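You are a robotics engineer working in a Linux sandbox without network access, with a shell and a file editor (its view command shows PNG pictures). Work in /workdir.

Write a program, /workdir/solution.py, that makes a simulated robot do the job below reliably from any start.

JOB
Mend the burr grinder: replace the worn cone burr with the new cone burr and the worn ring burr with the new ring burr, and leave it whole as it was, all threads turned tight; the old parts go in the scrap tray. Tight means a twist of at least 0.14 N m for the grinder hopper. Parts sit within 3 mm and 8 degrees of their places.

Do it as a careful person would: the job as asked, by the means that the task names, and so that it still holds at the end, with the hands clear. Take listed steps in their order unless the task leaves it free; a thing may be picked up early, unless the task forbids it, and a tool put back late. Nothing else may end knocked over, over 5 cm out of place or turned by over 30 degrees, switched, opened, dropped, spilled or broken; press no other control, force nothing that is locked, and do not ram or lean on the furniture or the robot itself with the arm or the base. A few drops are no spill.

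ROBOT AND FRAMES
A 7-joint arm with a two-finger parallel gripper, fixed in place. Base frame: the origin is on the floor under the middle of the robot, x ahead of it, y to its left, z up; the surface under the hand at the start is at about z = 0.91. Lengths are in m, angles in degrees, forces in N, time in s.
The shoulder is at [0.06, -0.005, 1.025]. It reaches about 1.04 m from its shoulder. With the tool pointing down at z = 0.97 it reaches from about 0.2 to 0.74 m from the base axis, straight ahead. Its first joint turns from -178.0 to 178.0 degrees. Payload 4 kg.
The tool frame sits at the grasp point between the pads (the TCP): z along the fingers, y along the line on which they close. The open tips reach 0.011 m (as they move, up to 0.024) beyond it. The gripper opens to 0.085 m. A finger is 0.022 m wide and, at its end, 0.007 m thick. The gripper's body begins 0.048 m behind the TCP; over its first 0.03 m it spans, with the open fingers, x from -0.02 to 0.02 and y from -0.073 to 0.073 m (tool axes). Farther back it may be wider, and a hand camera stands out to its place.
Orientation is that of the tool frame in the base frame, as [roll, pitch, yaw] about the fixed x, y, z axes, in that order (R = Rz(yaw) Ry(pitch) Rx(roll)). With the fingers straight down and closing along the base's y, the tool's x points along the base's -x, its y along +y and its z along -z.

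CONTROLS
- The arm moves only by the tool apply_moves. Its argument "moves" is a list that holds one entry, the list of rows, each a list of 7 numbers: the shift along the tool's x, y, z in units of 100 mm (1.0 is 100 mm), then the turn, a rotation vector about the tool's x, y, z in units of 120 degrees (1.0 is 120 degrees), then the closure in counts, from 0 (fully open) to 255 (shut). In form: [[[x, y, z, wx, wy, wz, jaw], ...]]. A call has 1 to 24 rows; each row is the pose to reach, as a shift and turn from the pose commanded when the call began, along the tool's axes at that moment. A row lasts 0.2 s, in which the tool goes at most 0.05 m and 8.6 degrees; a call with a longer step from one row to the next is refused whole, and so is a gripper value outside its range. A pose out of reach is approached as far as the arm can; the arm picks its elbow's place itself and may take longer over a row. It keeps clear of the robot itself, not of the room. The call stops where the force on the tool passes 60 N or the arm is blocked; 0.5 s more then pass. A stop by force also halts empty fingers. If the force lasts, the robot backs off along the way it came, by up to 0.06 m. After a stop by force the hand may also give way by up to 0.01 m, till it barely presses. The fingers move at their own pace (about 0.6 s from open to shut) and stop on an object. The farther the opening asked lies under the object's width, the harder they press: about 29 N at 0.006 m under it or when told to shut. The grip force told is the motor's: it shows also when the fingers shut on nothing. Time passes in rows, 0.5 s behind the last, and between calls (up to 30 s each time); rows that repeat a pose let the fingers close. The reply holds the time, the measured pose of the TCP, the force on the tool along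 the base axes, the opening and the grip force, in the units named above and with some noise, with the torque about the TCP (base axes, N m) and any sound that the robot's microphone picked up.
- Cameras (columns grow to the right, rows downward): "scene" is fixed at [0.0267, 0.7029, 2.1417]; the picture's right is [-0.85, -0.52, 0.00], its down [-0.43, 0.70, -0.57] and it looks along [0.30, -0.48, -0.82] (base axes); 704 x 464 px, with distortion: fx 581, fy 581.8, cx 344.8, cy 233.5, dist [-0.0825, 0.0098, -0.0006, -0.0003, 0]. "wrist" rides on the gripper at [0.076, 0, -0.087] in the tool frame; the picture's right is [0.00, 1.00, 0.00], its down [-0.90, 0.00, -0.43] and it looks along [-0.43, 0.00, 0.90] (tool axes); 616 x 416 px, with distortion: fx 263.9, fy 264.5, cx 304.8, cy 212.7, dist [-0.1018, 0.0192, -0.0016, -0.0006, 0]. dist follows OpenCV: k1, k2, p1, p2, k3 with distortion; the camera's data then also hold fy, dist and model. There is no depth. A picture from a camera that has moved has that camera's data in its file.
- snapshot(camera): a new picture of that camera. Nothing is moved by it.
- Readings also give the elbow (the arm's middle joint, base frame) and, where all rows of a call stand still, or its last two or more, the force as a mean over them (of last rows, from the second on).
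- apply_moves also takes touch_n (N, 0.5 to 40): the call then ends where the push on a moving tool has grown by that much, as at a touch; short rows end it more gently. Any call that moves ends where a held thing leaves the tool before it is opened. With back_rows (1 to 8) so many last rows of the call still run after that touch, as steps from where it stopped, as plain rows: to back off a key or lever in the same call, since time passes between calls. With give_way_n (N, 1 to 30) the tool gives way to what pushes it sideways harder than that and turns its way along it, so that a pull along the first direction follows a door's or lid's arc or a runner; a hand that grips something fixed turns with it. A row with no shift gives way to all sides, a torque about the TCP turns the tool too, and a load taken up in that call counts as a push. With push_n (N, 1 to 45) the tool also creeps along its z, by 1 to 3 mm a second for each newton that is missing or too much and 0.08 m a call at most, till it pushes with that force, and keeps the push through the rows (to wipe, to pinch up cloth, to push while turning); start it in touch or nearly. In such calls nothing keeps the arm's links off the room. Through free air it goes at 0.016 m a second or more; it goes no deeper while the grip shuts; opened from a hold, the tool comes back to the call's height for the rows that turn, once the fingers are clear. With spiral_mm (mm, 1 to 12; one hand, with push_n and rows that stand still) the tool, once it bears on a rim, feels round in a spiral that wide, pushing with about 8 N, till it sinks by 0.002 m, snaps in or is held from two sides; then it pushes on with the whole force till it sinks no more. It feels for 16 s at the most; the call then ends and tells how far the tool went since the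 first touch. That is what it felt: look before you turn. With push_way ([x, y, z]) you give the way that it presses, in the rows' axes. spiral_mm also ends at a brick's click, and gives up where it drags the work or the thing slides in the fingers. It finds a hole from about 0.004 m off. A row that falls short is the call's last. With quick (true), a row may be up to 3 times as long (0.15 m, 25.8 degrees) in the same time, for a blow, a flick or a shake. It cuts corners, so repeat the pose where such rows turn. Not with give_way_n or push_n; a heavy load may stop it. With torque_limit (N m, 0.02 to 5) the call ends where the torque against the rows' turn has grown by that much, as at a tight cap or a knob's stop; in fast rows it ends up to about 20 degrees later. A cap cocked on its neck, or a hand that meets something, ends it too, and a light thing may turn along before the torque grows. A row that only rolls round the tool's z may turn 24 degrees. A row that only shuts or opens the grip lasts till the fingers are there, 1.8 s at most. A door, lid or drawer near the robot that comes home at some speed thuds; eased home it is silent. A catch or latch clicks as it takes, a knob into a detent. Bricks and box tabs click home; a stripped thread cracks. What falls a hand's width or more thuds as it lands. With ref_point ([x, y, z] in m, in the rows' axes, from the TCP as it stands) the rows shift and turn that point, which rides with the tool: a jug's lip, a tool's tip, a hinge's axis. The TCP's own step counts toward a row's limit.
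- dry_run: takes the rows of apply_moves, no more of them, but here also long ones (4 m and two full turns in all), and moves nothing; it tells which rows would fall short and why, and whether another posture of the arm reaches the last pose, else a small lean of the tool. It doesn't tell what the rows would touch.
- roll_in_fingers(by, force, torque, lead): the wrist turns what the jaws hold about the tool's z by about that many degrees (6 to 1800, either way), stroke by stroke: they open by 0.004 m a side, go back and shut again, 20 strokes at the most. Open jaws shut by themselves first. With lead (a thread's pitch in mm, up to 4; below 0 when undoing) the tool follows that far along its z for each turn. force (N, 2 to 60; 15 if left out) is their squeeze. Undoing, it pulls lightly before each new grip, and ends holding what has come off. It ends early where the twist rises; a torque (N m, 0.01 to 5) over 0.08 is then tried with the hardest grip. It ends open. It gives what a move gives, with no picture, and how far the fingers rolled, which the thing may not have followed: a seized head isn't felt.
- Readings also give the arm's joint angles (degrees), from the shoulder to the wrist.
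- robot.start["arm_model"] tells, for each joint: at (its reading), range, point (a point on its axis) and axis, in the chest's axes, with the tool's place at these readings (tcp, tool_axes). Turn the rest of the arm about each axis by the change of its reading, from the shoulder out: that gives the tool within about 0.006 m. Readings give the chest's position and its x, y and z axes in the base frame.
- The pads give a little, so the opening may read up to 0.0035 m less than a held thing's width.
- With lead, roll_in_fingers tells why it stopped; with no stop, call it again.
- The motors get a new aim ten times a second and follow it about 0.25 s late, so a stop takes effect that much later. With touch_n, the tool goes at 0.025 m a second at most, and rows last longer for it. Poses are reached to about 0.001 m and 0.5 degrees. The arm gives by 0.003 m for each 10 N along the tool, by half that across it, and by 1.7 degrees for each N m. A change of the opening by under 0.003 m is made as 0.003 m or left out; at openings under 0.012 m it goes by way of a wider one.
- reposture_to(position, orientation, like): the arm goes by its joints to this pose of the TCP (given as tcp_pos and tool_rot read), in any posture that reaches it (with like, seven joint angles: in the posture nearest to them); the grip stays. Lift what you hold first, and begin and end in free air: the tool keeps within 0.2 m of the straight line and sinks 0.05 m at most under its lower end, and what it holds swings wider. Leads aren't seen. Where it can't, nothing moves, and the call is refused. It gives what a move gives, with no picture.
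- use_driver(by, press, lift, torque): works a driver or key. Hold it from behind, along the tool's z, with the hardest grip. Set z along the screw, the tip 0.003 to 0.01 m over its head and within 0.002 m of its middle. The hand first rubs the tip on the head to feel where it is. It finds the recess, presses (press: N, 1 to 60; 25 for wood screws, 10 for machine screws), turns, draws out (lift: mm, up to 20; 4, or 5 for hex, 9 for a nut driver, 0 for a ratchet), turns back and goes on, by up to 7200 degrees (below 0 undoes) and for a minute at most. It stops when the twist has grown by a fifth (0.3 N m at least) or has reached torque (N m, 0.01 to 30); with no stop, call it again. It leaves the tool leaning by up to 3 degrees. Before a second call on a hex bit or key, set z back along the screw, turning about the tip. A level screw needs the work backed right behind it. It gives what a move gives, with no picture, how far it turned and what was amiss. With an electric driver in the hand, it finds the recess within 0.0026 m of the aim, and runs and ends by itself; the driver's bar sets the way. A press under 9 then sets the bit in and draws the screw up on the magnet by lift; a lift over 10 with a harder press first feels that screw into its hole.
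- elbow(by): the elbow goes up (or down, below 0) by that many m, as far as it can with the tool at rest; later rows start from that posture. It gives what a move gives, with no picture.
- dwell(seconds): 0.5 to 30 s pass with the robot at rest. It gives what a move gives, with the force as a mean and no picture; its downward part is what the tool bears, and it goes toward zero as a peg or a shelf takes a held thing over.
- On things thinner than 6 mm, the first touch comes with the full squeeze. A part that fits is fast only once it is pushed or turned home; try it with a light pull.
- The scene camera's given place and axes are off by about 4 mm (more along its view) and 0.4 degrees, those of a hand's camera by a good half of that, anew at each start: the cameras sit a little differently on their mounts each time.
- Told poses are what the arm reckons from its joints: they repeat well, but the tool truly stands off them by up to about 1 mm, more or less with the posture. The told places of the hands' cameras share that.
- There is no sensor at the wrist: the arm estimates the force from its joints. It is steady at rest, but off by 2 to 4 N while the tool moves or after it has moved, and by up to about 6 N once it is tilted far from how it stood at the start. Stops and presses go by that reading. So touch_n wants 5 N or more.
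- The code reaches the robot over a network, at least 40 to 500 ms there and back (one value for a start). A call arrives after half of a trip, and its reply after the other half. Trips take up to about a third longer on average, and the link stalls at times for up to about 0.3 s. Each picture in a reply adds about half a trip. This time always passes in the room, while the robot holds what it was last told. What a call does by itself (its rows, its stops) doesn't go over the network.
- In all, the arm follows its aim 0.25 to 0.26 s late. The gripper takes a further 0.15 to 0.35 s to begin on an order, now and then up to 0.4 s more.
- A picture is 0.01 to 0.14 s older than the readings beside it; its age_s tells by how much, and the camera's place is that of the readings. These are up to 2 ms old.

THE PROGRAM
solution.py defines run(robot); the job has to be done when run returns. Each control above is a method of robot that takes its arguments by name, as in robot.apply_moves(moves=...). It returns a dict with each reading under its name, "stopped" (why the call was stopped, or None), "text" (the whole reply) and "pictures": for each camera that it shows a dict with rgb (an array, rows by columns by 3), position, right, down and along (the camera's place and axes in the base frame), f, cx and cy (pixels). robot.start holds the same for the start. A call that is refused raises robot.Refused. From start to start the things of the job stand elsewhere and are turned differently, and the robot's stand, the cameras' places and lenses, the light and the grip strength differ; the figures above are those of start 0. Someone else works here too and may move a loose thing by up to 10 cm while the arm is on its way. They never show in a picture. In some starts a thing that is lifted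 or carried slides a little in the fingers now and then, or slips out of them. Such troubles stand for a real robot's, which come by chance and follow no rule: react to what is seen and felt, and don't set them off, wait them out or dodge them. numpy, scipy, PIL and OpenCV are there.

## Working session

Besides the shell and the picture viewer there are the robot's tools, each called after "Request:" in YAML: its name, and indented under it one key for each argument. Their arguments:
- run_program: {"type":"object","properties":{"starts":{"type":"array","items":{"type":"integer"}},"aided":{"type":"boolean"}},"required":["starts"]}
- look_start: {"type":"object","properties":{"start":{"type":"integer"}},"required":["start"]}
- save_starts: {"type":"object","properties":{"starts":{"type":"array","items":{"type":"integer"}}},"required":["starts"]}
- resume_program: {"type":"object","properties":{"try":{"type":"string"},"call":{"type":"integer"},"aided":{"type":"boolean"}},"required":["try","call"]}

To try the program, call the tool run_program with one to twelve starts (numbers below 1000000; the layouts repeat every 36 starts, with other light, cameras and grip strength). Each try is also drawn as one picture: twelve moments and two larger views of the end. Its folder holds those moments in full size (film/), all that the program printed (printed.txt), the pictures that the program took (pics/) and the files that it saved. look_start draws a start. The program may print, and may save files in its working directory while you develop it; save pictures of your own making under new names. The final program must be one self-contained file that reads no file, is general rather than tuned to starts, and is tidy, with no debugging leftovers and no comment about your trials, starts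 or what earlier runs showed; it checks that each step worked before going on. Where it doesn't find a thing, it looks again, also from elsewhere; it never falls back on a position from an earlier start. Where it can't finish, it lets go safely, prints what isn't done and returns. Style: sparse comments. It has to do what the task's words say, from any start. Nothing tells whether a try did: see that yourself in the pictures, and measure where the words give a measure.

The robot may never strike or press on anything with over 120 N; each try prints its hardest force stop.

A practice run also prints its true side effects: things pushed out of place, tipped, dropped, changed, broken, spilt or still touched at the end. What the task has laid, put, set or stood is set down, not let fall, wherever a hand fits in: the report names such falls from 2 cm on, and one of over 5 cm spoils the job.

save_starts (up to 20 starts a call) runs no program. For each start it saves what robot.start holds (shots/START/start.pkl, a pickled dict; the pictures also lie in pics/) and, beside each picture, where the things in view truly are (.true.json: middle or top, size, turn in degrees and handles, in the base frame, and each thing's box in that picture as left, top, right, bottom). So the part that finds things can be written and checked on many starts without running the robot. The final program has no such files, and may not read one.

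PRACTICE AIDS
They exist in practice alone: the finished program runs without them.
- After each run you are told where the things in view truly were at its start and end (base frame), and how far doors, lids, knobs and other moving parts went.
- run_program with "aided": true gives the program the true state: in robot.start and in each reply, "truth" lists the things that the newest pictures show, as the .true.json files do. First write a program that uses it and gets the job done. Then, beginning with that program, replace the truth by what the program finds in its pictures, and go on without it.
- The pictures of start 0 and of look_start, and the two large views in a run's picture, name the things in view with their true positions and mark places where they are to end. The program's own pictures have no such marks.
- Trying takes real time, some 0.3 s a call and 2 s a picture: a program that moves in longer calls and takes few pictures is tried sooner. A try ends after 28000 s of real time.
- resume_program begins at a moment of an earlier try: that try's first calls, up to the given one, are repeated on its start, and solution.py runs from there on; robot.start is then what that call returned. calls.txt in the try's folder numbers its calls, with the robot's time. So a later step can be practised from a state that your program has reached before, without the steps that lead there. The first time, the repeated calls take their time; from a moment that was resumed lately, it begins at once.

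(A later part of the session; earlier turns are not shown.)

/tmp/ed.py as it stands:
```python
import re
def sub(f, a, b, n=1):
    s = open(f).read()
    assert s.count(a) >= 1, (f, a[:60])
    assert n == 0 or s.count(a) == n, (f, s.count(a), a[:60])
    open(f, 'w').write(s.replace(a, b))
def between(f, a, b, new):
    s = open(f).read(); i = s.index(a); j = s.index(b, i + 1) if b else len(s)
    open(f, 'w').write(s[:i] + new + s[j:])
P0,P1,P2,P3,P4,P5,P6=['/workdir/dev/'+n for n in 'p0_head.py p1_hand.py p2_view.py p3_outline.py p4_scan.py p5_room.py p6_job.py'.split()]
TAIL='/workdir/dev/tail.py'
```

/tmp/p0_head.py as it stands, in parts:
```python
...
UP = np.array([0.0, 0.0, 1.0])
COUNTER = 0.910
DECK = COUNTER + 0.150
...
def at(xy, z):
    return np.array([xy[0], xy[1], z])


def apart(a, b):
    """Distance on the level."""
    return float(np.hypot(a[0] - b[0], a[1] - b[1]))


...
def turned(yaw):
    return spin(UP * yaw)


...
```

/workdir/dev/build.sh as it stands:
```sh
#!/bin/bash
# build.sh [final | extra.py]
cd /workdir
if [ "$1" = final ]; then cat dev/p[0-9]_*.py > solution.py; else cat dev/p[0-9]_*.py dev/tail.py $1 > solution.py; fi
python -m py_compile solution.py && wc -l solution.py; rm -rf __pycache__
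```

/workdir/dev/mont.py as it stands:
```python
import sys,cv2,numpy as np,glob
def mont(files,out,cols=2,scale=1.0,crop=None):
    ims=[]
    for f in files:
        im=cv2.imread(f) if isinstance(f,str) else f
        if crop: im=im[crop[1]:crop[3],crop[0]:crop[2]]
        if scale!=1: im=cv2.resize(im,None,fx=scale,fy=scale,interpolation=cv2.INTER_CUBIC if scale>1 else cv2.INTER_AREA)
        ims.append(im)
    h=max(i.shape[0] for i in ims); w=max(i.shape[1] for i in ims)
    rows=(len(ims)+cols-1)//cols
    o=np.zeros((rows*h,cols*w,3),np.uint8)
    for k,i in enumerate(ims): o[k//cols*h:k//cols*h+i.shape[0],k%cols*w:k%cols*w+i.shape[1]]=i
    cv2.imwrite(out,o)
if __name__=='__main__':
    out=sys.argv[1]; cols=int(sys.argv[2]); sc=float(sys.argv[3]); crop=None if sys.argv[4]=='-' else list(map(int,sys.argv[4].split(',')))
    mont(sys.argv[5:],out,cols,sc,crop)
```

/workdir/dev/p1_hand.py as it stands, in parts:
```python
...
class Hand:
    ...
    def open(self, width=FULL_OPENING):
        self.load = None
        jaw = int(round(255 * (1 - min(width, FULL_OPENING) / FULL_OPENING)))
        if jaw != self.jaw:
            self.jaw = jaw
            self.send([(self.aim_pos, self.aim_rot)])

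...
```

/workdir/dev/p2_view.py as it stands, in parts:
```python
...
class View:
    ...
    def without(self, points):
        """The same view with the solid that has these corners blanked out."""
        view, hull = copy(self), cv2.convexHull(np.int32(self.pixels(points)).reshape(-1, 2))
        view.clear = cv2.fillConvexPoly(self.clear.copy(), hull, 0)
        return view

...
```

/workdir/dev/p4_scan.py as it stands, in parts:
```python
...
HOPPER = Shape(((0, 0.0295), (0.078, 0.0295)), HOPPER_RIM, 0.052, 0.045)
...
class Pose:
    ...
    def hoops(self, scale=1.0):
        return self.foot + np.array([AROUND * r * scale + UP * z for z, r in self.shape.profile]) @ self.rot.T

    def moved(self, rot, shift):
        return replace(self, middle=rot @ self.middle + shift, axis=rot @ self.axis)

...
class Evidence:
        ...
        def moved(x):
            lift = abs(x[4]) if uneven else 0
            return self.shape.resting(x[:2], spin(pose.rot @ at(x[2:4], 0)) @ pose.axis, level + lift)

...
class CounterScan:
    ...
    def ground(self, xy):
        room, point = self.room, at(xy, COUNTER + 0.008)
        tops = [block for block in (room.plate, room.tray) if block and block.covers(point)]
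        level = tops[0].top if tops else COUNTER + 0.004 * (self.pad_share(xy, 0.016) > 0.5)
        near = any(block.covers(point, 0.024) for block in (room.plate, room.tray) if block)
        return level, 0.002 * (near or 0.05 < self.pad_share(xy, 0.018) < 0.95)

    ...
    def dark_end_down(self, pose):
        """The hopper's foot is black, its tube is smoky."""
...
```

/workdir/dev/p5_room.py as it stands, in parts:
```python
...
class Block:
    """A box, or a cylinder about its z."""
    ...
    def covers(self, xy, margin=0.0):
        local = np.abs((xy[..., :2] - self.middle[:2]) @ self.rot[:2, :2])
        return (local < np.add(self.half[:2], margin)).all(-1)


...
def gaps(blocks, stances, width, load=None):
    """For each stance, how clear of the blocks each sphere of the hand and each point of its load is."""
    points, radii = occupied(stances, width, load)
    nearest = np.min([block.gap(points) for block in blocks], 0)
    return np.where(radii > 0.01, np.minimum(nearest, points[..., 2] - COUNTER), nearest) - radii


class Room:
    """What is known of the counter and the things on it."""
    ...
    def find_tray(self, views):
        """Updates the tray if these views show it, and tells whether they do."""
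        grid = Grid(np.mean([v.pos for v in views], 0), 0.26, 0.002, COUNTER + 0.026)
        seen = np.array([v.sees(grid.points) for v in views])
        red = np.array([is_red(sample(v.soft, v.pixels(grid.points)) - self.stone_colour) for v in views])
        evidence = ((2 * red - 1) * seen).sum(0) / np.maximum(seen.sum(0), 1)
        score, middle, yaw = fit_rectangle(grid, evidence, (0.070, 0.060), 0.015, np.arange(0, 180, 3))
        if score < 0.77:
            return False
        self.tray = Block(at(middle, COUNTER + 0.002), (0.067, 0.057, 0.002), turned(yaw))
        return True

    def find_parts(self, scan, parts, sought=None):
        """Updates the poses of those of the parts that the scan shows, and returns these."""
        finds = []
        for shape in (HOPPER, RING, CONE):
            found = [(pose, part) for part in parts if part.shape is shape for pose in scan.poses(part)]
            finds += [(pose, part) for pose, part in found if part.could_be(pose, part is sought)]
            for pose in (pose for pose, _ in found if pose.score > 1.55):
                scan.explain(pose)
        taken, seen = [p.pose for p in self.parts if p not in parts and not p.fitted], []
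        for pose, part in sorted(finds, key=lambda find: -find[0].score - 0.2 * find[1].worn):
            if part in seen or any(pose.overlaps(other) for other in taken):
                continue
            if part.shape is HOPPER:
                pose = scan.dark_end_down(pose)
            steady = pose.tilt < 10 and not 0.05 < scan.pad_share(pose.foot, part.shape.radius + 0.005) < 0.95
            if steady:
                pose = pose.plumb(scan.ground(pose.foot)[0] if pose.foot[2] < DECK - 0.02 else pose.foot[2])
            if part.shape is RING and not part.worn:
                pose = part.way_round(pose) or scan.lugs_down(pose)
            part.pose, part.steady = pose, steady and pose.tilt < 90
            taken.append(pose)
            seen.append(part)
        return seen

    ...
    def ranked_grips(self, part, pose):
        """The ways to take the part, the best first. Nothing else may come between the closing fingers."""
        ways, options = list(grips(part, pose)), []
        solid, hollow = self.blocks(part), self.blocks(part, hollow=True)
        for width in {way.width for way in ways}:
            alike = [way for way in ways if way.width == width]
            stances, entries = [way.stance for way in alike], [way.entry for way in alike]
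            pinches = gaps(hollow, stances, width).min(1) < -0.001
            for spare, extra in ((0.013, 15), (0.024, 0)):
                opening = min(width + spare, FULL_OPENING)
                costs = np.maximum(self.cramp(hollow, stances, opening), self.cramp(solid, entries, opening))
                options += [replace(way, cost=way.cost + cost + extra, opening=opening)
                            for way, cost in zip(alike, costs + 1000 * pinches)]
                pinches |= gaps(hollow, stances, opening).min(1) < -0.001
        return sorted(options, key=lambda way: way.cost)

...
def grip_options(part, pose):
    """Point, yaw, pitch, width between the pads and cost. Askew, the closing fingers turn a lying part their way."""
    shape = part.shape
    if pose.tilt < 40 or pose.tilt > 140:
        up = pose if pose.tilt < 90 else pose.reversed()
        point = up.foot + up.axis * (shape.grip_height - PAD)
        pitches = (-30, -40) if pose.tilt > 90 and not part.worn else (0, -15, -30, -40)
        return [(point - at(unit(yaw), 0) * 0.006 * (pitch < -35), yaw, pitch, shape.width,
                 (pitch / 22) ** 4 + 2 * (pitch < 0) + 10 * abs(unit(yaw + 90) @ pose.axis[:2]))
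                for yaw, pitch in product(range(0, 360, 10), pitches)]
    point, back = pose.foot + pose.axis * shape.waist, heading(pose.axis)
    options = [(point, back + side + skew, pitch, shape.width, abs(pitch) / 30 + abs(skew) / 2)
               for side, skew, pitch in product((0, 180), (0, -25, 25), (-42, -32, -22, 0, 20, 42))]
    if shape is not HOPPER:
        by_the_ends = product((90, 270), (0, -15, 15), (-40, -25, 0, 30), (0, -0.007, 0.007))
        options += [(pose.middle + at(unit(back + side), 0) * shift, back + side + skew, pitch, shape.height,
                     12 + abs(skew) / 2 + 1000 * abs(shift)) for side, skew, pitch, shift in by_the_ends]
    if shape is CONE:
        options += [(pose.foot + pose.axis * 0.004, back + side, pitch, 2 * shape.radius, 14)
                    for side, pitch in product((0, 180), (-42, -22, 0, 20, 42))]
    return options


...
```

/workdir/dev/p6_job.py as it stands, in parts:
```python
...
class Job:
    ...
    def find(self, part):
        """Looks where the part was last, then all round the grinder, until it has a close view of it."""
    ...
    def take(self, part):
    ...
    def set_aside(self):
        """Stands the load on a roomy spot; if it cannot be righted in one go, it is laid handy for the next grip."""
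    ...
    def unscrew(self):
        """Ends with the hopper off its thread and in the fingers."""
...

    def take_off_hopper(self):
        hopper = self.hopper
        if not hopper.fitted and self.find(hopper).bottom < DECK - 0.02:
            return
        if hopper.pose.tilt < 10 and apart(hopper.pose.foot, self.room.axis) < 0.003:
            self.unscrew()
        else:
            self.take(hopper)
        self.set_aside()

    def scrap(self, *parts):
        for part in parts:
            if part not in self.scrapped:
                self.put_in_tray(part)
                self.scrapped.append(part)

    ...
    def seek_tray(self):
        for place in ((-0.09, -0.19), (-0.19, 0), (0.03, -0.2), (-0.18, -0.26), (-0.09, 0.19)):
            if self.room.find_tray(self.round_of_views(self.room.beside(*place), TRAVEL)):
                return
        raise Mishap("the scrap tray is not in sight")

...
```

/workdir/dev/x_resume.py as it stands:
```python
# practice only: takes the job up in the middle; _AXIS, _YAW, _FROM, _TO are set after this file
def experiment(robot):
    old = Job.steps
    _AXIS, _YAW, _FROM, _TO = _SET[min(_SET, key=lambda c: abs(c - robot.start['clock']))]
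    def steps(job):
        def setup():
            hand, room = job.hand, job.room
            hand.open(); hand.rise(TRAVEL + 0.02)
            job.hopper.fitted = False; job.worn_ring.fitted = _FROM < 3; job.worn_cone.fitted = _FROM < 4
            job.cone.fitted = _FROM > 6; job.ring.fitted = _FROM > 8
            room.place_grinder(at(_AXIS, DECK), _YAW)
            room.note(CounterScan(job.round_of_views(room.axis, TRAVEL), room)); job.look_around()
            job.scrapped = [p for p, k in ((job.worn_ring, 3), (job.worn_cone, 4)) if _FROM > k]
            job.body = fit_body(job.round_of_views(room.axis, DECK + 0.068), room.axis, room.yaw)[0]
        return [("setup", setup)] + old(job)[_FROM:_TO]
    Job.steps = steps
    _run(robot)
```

```bash
cd /workdir && dev/build.sh && cat dev/res.sh && cat dev/tr.sh && cat dev/grip.py && cat dev/cases.py
```

```text
1987 solution.py
#!/bin/bash
# res.sh "{clock: ((x,y),yaw,from,to)}"
cd /workdir; (cat dev/x_resume.py; echo "_SET=$1") > /tmp/xx.py; dev/build.sh /tmp/xx.py
#!/bin/bash
# tr.sh run from to [exclude]
awk -v a=$2 -v b=$3 '{ if (substr($0,1,4) ~ /[0-9]/) n=substr($0,1,4)+0; if (n>=a && n<=b) print }' /workdir/runs/$1/trace.txt | grep -vE "${4:-find_tray}" | sed 's/  */ /g; s/the force on the tool changed by as much as was asked; th[a-z]*//; s/apply_moves //; s/tilt \[-*0.0, -*0.0\]//' | cut -c1-${5:-150}
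# grip.py run:k:part ... : ranks the grips offline with the true furniture
src=open('/workdir/dev/ev.py').read(); exec(src[:src.index("if __name__")])
SHORT={'nc':'new cone burr','nr':'new ring burr','wc':'worn cone burr','wr':'worn ring burr','h':'hopper'}
def true_room(c):
    room,parts=setup(c); K=c['known']; t=K['grinder leaflet']; yaw=t['yaw']+90; rot=turned(yaw)@spin([0,26,0])
    edge=at(np.array(t['centre'][:2])-0.098*unit(yaw),COUNTER); room.leaflet=Block(edge+rot@[0.08,0,0.15],(0.08,0.215,0.15),rot)
    room.walls=ConvexHull([room.beside(b,l) for b in (-0.8,0.3) for l in (-0.4,0.6)]).equations
    return room,parts
def describe(room,part,w):
    s=w.stance; pts,r=occupied([s],w.opening); g=np.array([b.gap(pts)[0]-r for b in room.blocks(part,True)]); b,k=np.unravel_index(g.argmin(),g.shape)
    return 'cost %.0f G%s z%.0f twist %.0f tilt %s lean %.0f w%.0f open %.0f  gap %.1f block %d sphere %d'%(w.cost,np.round((s.pos[:2]-room.axis)@axes(room.yaw)*1000),s.pos[2]*1000,s.twist,s.tilt,s.lean,w.width*1000,w.opening*1000,g.min()*1000,b,k)
if __name__=='__main__':
  for a in sys.argv[1:]:
    run,k,n=a.split(':'); c=case(run.replace('_','_start'),int(k)); room,parts=true_room(c)
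    part=[p for p in parts if p.name==SHORT[n]][0]
    for p in parts:
        t=c["known"].get(NAMES.get(p.name,p.name))
        if t and not p.fitted: p.pose=Pose(p.shape,np.array(t["centre"]),UP,1.8)
    room.find_parts(CounterScan(cviews(c),room),[part],part)
    print(a,'G',np.round((part.pose.middle[:2]-room.axis)@axes(room.yaw)*1000),'axis',wrap(heading(part.pose.axis)-room.yaw).__round__(),'yaw',room.yaw,'axis',room.axis, {k:(v['centre'],v['size'],v['yaw']) for k,v in c['known'].items() if k in('grinder leaflet','scrap tray')})
    for w in room.ranked_grips(part,part.pose)[:6]: print('  ',describe(room,part,w))
# caches every survey of the recorded runs: files, calibrated cameras, truth
exec(open('/workdir/dev/lib.py').read())
import re,os
from multiprocessing import Pool
def one(d):
    run=os.path.basename(d); out=f'/workdir/dev/cases/{run}.pkl'
    if os.path.exists(out) or not os.path.exists(d+'/rec.pkl'): return
    R=full(run); C=[]; known={}; done=0; ref=None
    for l in open(d+'/trace.txt'):
        m=re.match(r'\s*(\d+)\s+\S+\s+(survey|note_deck):',l)
        if not m: continue
        k=int(m[1]); vs=rround(R,k)
        for i in range(done,k+1):
            for t in R[i][2].get('truth') or []:
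                if 'size' in t: known[t['name']]=t
        done=k; truth={}
        for v in vs: truth.update(v.truth)
        ks=[i for i in range(k+1) if R[i][0]=='snapshot'][-4:]
        C.append(dict(run=run,k=k,truth=truth,known=dict(known),views=[dict(pic=R[i][2]['pictures']['wrist'],pos=v.pos,rot=v.rot,tcp=v.tcp,tool=v.tool) for i,v in zip(ks,vs)]))
        if m[2]=='note_deck': ref=C.pop()
        else: C[-1]['ref']=ref
    pickle.dump(C,open(out,'wb'))
os.makedirs('/workdir/dev/cases',exist_ok=True)
cv2.setNumThreads(1)
with Pool(2) as p: p.map(one,[d for a in sys.argv[1:] for d in sorted(glob.glob(f'/workdir/runs/{a}*'))],1)
```

Request:
run_program:
  starts: [105,101,107]
  aided: true

```text
start 105: the program ran to its end; ended at 732 s after 356 calls; force stops 0; side effects: none; picture: runs/042_start105/film.png
truly, at the start (base frame, m): new cone burr middle [0.285, 0.157, 0.932], turned -168.0 degrees; new ring burr middle [0.578, 0.173, 0.923], turned 121.0 degrees; grinder hopper middle [0.5, 0.0, 1.099], turned -90.0 degrees; scrap tray top [0.523, -0.169, 0.914], turned -84.0 degrees; burr grinder middle [0.488, 0.0, 0.994], turned -90.0 degrees; spares pad middle [0.43, 0.2, 0.912], turned -90.0 degrees; scrap tray middle [0.523, -0.169, 0.924], turned -84.0 degrees; grinder leaflet middle [0.731, -0.058, 1.043], turned -91.0 degrees
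truly, at the end (base frame, m): new cone burr middle [0.5, 0.0, 1.082], turned -149.0 degrees; new ring burr middle [0.5, 0.0, 1.073], turned 91.0 degrees; grinder hopper middle [0.5, 0.0, 1.099], turned 19.0 degrees; worn cone burr middle [0.519, -0.135, 0.936], turned -146.0 degrees; worn ring burr middle [0.526, -0.198, 0.927], turned -13.0 degrees; scrap tray top [0.523, -0.169, 0.914], turned -84.0 degrees; burr grinder middle [0.487, 0.0, 0.994], turned -90.0 degrees; grinder leaflet middle [0.731, -0.058, 1.043], turned -91.0 degrees; scrap tray middle [0.523, -0.169, 0.924], turned -84.0 degrees; spares pad middle [0.43, 0.2, 0.912], turned -90.0 degrees
truly, parts that move: tap lever turns from 0 (shut) to 40 (open) degrees: 0 at the start, 0 to 0 on the way, 0 at the end; sink unit cupboard door turns from 0 (shut) to 94 (open) degrees: 0 at the start, 0 to 0 on the way, 0 at the end
The grinder is mended.
356 calls !! Mishap in cross: a part slipped out of the fingers|!! Mishap in cross: a part slipped out of the fingers|!! Mishap in cross: a part slipped out of the fingers

start 101: the program ran to its end; ended at 564 s after 253 calls; force stops 0; side effects: none; picture: runs/042_start101/film.png
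truly, at the start (base frame, m): new cone burr middle [0.495, 0.232, 0.932], turned -17.0 degrees; new ring burr middle [0.267, 0.107, 0.923], turned -134.0 degrees; grinder hopper middle [0.451, 0.098, 1.099], turned -67.0 degrees; worn cone burr middle [0.451, 0.099, 1.082], turned -91.0 degrees; worn ring burr middle [0.451, 0.099, 1.073], turned -91.0 degrees; scrap tray top [0.414, -0.077, 0.914], turned -110.0 degrees; burr grinder middle [0.438, 0.099, 0.994], turned -91.0 degrees; grinder leaflet middle [0.643, 0.077, 1.043], turned -93.0 degrees; scrap tray middle [0.414, -0.077, 0.924], turned -110.0 degrees; spares pad middle [0.38, 0.3, 0.912], turned -90.0 degrees
truly, at the end (base frame, m): new cone burr middle [0.451, 0.098, 1.082], turned -90.0 degrees; new ring burr middle [0.451, 0.099, 1.073], turned -93.0 degrees; grinder hopper middle [0.451, 0.098, 1.099], turned -122.0 degrees; worn cone burr middle [0.424, -0.05, 0.936], turned 151.0 degrees; worn ring burr middle [0.402, -0.108, 0.927], turned 142.0 degrees; scrap tray top [0.414, -0.077, 0.914], turned -110.0 degrees; burr grinder middle [0.438, 0.099, 0.994], turned -91.0 degrees; grinder leaflet middle [0.643, 0.077, 1.043], turned -93.0 degrees; scrap tray middle [0.414, -0.077, 0.924], turned -110.0 degrees; spares pad middle [0.38, 0.3, 0.912], turned -90.0 degrees
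truly, parts that move: sink unit cupboard door turns from 0 (shut) to 94 (open) degrees: 0 at the start, 0 to 0 on the way, 0 at the end
The grinder is mended.
253 calls !! Mishap in take: the new cone burr is no longer where it was seen

start 107: the program ran to its end; ended at 694 s after 303 calls; force stops 0; side effects: none; picture: runs/042_start107/film.png
truly, at the start (base frame, m): new cone burr middle [0.596, -0.191, 0.932], turned 66.0 degrees; new ring burr middle [0.476, -0.273, 0.926], turned -72.0 degrees; grinder hopper middle [0.389, -0.389, 1.099], turned -135.0 degrees; scrap tray top [0.199, -0.523, 0.914], turned -118.0 degrees; spares pad middle [0.433, -0.209, 0.912], turned -116.0 degrees
truly, at the end (base frame, m): new cone burr middle [0.389, -0.389, 1.082], turned 104.0 degrees; new ring burr middle [0.389, -0.389, 1.073], turned -134.0 degrees; grinder hopper middle [0.389, -0.389, 1.099], turned 163.0 degrees; worn cone burr middle [0.185, -0.552, 0.936], turned 159.0 degrees; worn ring burr middle [0.213, -0.497, 0.927], turned -38.0 degrees; scrap tray top [0.199, -0.523, 0.914], turned -118.0 degrees; burr grinder middle [0.38, -0.38, 0.994], turned -135.0 degrees; grinder leaflet middle [0.533, -0.519, 1.043], turned -140.0 degrees; spares pad middle [0.433, -0.209, 0.912], turned -116.0 degrees; scrap tray middle [0.199, -0.523, 0.924], turned -118.0 degrees
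truly, parts that move: tap spout turns from 0 (shut) to 60 (open) degrees: 0 at the start, 0 to 0 on the way, 0 at the end; tap lever turns from 0 (shut) to 40 (open) degrees: 0 at the start, 0 to 0 on the way, 0 at the end
The grinder is mended.
303 calls
```

```bash
cd /workdir && grep -n "!!" -B2 runs/042_start105/trace.txt | cut -c1-170 | head -40; cat dev/x_resume.py; cat dev/lib.py; ls runs/041_start101/pics | head -5; ls runs/041_start101/pics | wc -l
```

```text
38-  79  207.9     cross: G[-0.7, 0.0] z1141.4 twist 180 tilt [0.0, 0.0] w38.4 wall 135 j1 -3 j3 -4
39-  82  211.6     take: G[0.2, 0.2] z1109.8 twist 180 tilt [0, 0] w14.0 lean 0.0 load [-0.1, 0.0, 49.8]
40:  83  212.7   !! Mishap in cross: a part slipped out of the fingers
--
120- 232  482.6     take: G[-155.8, -152.6] z962.2 twist 178 tilt [0, 0] w58.4 lean 0.0 load [-0.1, 0.0, 52.2]
121- 234  486.5   . apply_moves {} row 10: the held thing left the tool; the commanded pose is now  [462.6, -55.8, 1171.0] 
122: 234  486.5   !! SOUND thud
123: 234  486.5   !! Mishap in cross: a part slipped out of the fingers
--
140- 272  558.7   set_aside
141- 275  560.9     . apply_moves {} row 1: the held thing left the tool; the commanded pose is now t [306.7, -174.1, 1009.3] 
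142: 275  560.9     !! Mishap in cross: a part slipped out of the fingers
# practice only: takes the job up in the middle; _AXIS, _YAW, _FROM, _TO are set after this file
def experiment(robot):
    old = Job.steps
    _AXIS, _YAW, _FROM, _TO = _SET[min(_SET, key=lambda c: abs(c - robot.start['clock']))]
    def steps(job):
        def setup():
            hand, room = job.hand, job.room
            hand.open(); hand.rise(TRAVEL + 0.02)
            job.hopper.fitted = False; job.worn_ring.fitted = _FROM < 3; job.worn_cone.fitted = _FROM < 4
            job.cone.fitted = _FROM > 6; job.ring.fitted = _FROM > 8
            room.place_grinder(at(_AXIS, DECK), _YAW)
            room.note(CounterScan(job.round_of_views(room.axis, TRAVEL), room)); job.look_around()
            job.scrapped = [p for p, k in ((job.worn_ring, 3), (job.worn_cone, 4)) if _FROM > k]
            job.body = fit_body(job.round_of_views(room.axis, DECK + 0.068), room.axis, room.yaw)[0]
        return [("setup", setup)] + old(job)[_FROM:_TO]
    Job.steps = steps
    _run(robot)
import pickle,glob,sys,time
sys.path.insert(0,'/workdir/dev')
from mont import mont
for _f in sorted(glob.glob('/workdir/dev/p[0-9]_*.py')): exec(compile(open(_f).read(),_f,'exec'))
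STARTS=[1,2,5,6,7,8,9,10,20,23,35]
def load(s): return pickle.load(open(glob.glob(f'/workdir/runs/01[23]_start{s}/log.pkl')[0],'rb'))
def T(e,n):
    r=[t for t in e['truth'] if t['name']==n]
    return r[0] if r else None
def tagged(L,tag): return [e for e in L if e['tag']==tag]
def crop(v,p,half,size=130):
    u=v.pixels(np.array(p)); s=size/(2*half*v.focal[0]/np.linalg.norm(np.array(p)-v.pos))
    M=np.array([[s,0,size/2-s*u[0]],[0,s,size/2-s*u[1]]])
    return cv2.warpAffine(v.rgb[:,:,::-1],M,(size,size),flags=cv2.INTER_CUBIC).clip(0,255).astype(np.uint8)
class H:
    def __init__(s,e): s.pos,s.rot,s.width=e['tcp'],e['rot'],e['width']
def V(e,m=None):
    v=View(e['pic'],np.zeros(6) if m is None else m)
    if e['pic']['rgb'].shape[1]<700: v.hide_gripper(e['tcp'],e['rot'],e['width']/2)
    return v
import json
def shot(s):
    d=pickle.load(open(f'/workdir/shots/{s}/start.pkl','rb'))
    t=[t for f in glob.glob(f'/workdir/shots/{s}/**/*.true.json',recursive=True) for t in (lambda j: j if isinstance(j,list) else j.get('things',[]))(json.load(open(f)))]
    return d,{x['name']:x for x in t}
np.set_printoptions(precision=2,suppress=True,linewidth=200)
def rec(run):
    d=glob.glob(f'/workdir/runs/{run}*')[0] if not run.startswith('/') else run
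    R=pickle.load(open(d+'/rec.pkl','rb')); files=sorted(glob.glob(d+'/pics/*.png')); return d,R,files
def full(run):
    """records with pictures restored; index = call number"""
    d,R,files=rec(run); files=[f for f in files if not f.split('/')[-1].startswith('000_')]
    files.sort(key=lambda f:int(f.split('/')[-1].split('_')[0])); it=iter(files); last=R[0][2]
    for n,kw,r in R[1:]:
        if n=='snapshot':
            for p in r['pictures'].values(): p['file']=next(it)
            r['hand']=last
        elif 'tcp_pos' in r: last=r
    return R
def rview(R,k,mount=np.zeros(6)):
    r=R[k][2]; (cam,p),=r['pictures'].items(); p=dict(p,rgb=cv2.imread(p['file'])[:,:,::-1]); v=View(p,mount); h=r['hand']
    v.tcp=np.array(h['tcp_pos']); v.tool=Rotation.from_euler('xyz',h['tool_rot'],degrees=True).as_matrix()
    if cam=='wrist': v.hide_gripper(v.tcp,v.tool,h['grip_width']/2)
    v.truth={t['name']:t for t in r.get('truth') or [] if 'size' in t}
    return v
def rround(R,k):
    """the round that ends at call k"""
    ks=[i for i in range(k+1) if R[i][0]=='snapshot'][-4:]; vs=[rview(R,i) for i in ks]; calibrate(vs); return vs
def cases(pat='*'): return [c for f in sorted(glob.glob(f'/workdir/dev/cases/{pat}.pkl')) for c in pickle.load(open(f,'rb'))]
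def case(run,k): return [c for c in cases(run) if c['k']==k][0]
def cviews(c):
    vs=[]
    for d in c['views']:
        v=View(dict(d['pic'],rgb=cv2.imread(d['pic']['file'])[:,:,::-1])); v.pos,v.rot=d['pos'],d['rot']; v.tcp=d['tcp']; v.hide_gripper(d['tcp'],d['tool'],0.0425); vs.append(v)
    return vs
000_scene.json
000_scene.png
000_wrist.json
000_wrist.png
006_scene.json
250
```

View /workdir/runs/041_start101/film.png

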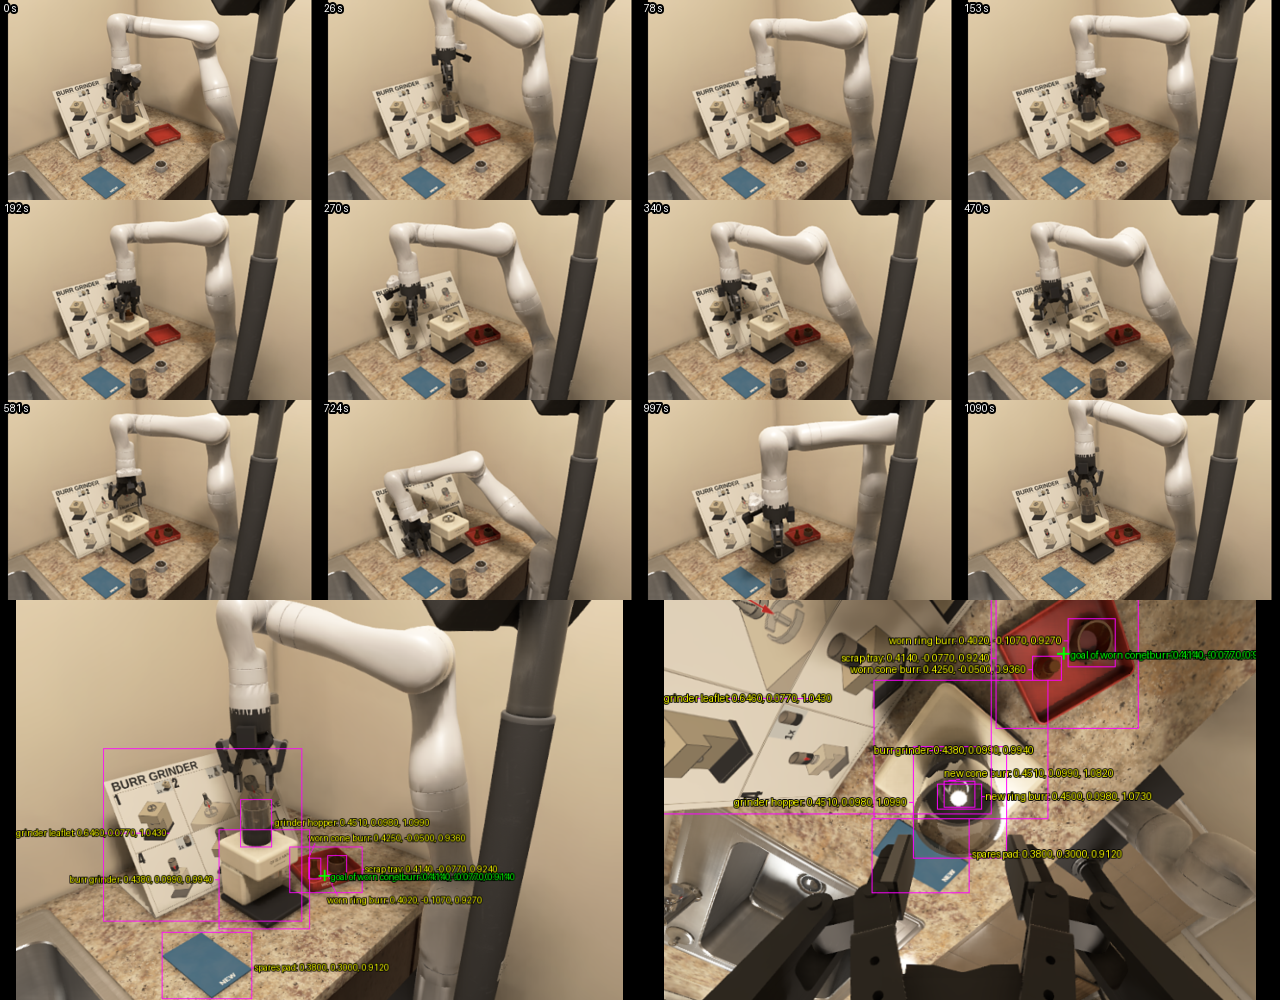

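View /workdir/runs/041_start107/film.png

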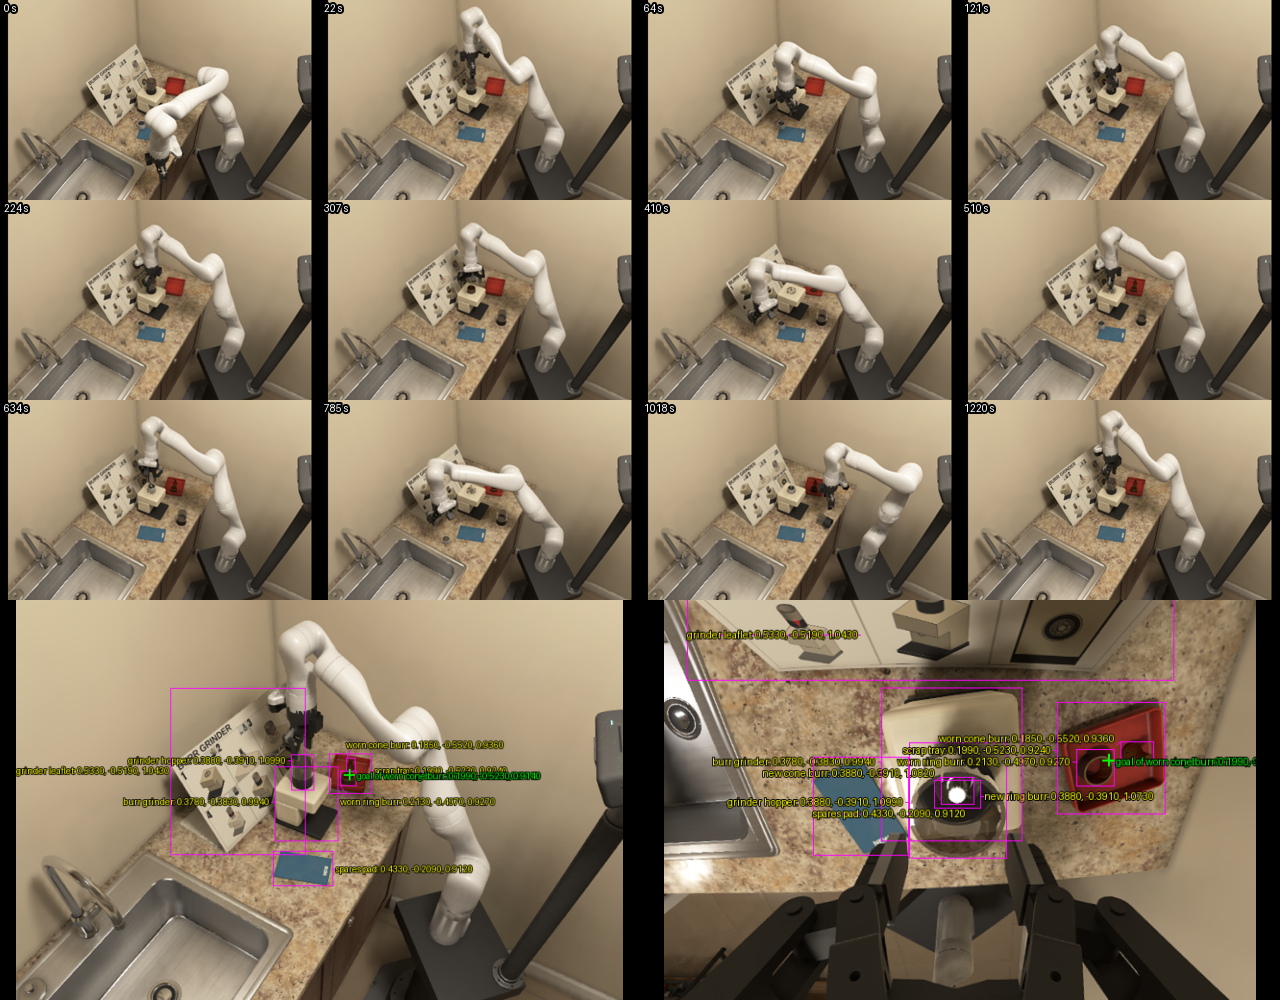

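```bash
cd /workdir && cat > /tmp/t2.py <<'E'
exec(open('/tmp/ed.py').read())
sub(P5,'''    if shape is not HOPPER:
        by_the_ends''','''    if shape is HOPPER:
        options += [(point + UP * 0.004, back + side, 0, shape.width, 8) for side in (0, 180)]  # clears the tray's rim
    else:
        by_the_ends''')
sub(P6,'''        hopper = self.hopper
        if not hopper.fitted and self.find(hopper).bottom < DECK - 0.02:
            return
''','''        hopper, room = self.hopper, self.room
        if not hopper.fitted and self.find(hopper).bottom < DECK - 0.02:
            if not (room.tray and room.tray.covers(hopper.pose.middle, 0.01)):
                return
''')
sub(P6,'''apart(hopper.pose.foot, self.room.axis) < 0.003:
            self.unscrew()''','''apart(hopper.pose.foot, room.axis) < 0.003:
            self.unscrew()''')
E
python /tmp/t2.py && cat > /tmp/x2.py <<'E'
# practice only: the tray was seen before the hopper fell into it
_ri = Room.__init__
def _ri2(self, parts):
    _ri(self, parts); self.tray = Block(at((0.523, -0.169), COUNTER + 0.002), (0.067, 0.057, 0.002), turned(-84))
Room.__init__ = _ri2
E
(cat dev/x_resume.py /tmp/x2.py; echo "_SET={160:((0.5,0.0),0,2,10)}") > /tmp/xx.py; dev/build.sh /tmp/xx.py
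```

```text
2013 solution.py
```

Request:
resume_program:
  try: "041_start105"
  call: 50
  aided: true

```text
start 105: the program ran to its end; ended at 634 s after 243 calls; force stops 0; side effects: none; picture: runs/043_start105/film.png
truly, at the start (base frame, m): new cone burr middle [0.285, 0.157, 0.932], turned -168.0 degrees; new ring burr middle [0.578, 0.173, 0.923], turned 121.0 degrees; grinder hopper middle [0.5, 0.0, 1.099], turned -90.0 degrees; scrap tray top [0.523, -0.169, 0.914], turned -84.0 degrees; burr grinder middle [0.488, 0.0, 0.994], turned -90.0 degrees; spares pad middle [0.43, 0.2, 0.912], turned -90.0 degrees; scrap tray middle [0.523, -0.169, 0.924], turned -84.0 degrees; grinder leaflet middle [0.731, -0.058, 1.043], turned -91.0 degrees
truly, at the end (base frame, m): new cone burr middle [0.5, 0.0, 1.082], turned -149.0 degrees; new ring burr middle [0.5, 0.0, 1.073], turned 91.0 degrees; grinder hopper middle [0.5, 0.0, 1.099], turned 178.0 degrees; worn cone burr middle [0.52, -0.137, 0.936], turned -147.0 degrees; worn ring burr middle [0.527, -0.2, 0.927], turned -13.0 degrees; scrap tray top [0.529, -0.182, 0.914], turned -89.0 degrees; burr grinder middle [0.487, 0.0, 0.994], turned -90.0 degrees; grinder leaflet middle [0.731, -0.058, 1.043], turned -91.0 degrees; scrap tray middle [0.529, -0.182, 0.924], turned -89.0 degrees; spares pad middle [0.43, 0.2, 0.912], turned -90.0 degrees
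truly, parts that move: tap lever turns from 0 (shut) to 40 (open) degrees: 0 at the start, 0 to 0 on the way, 0 at the end
The grinder is mended.
243 calls !! MOVED scrap tray [0.528, -0.171, 0.924] -87.0 -> [0.53, -0.172, 0.924] -88.0|!! MOVED scrap tray [0.53, -0.172, 0.924] -88.0 -> [0.529, -0.182, 0.924] -89.0
```

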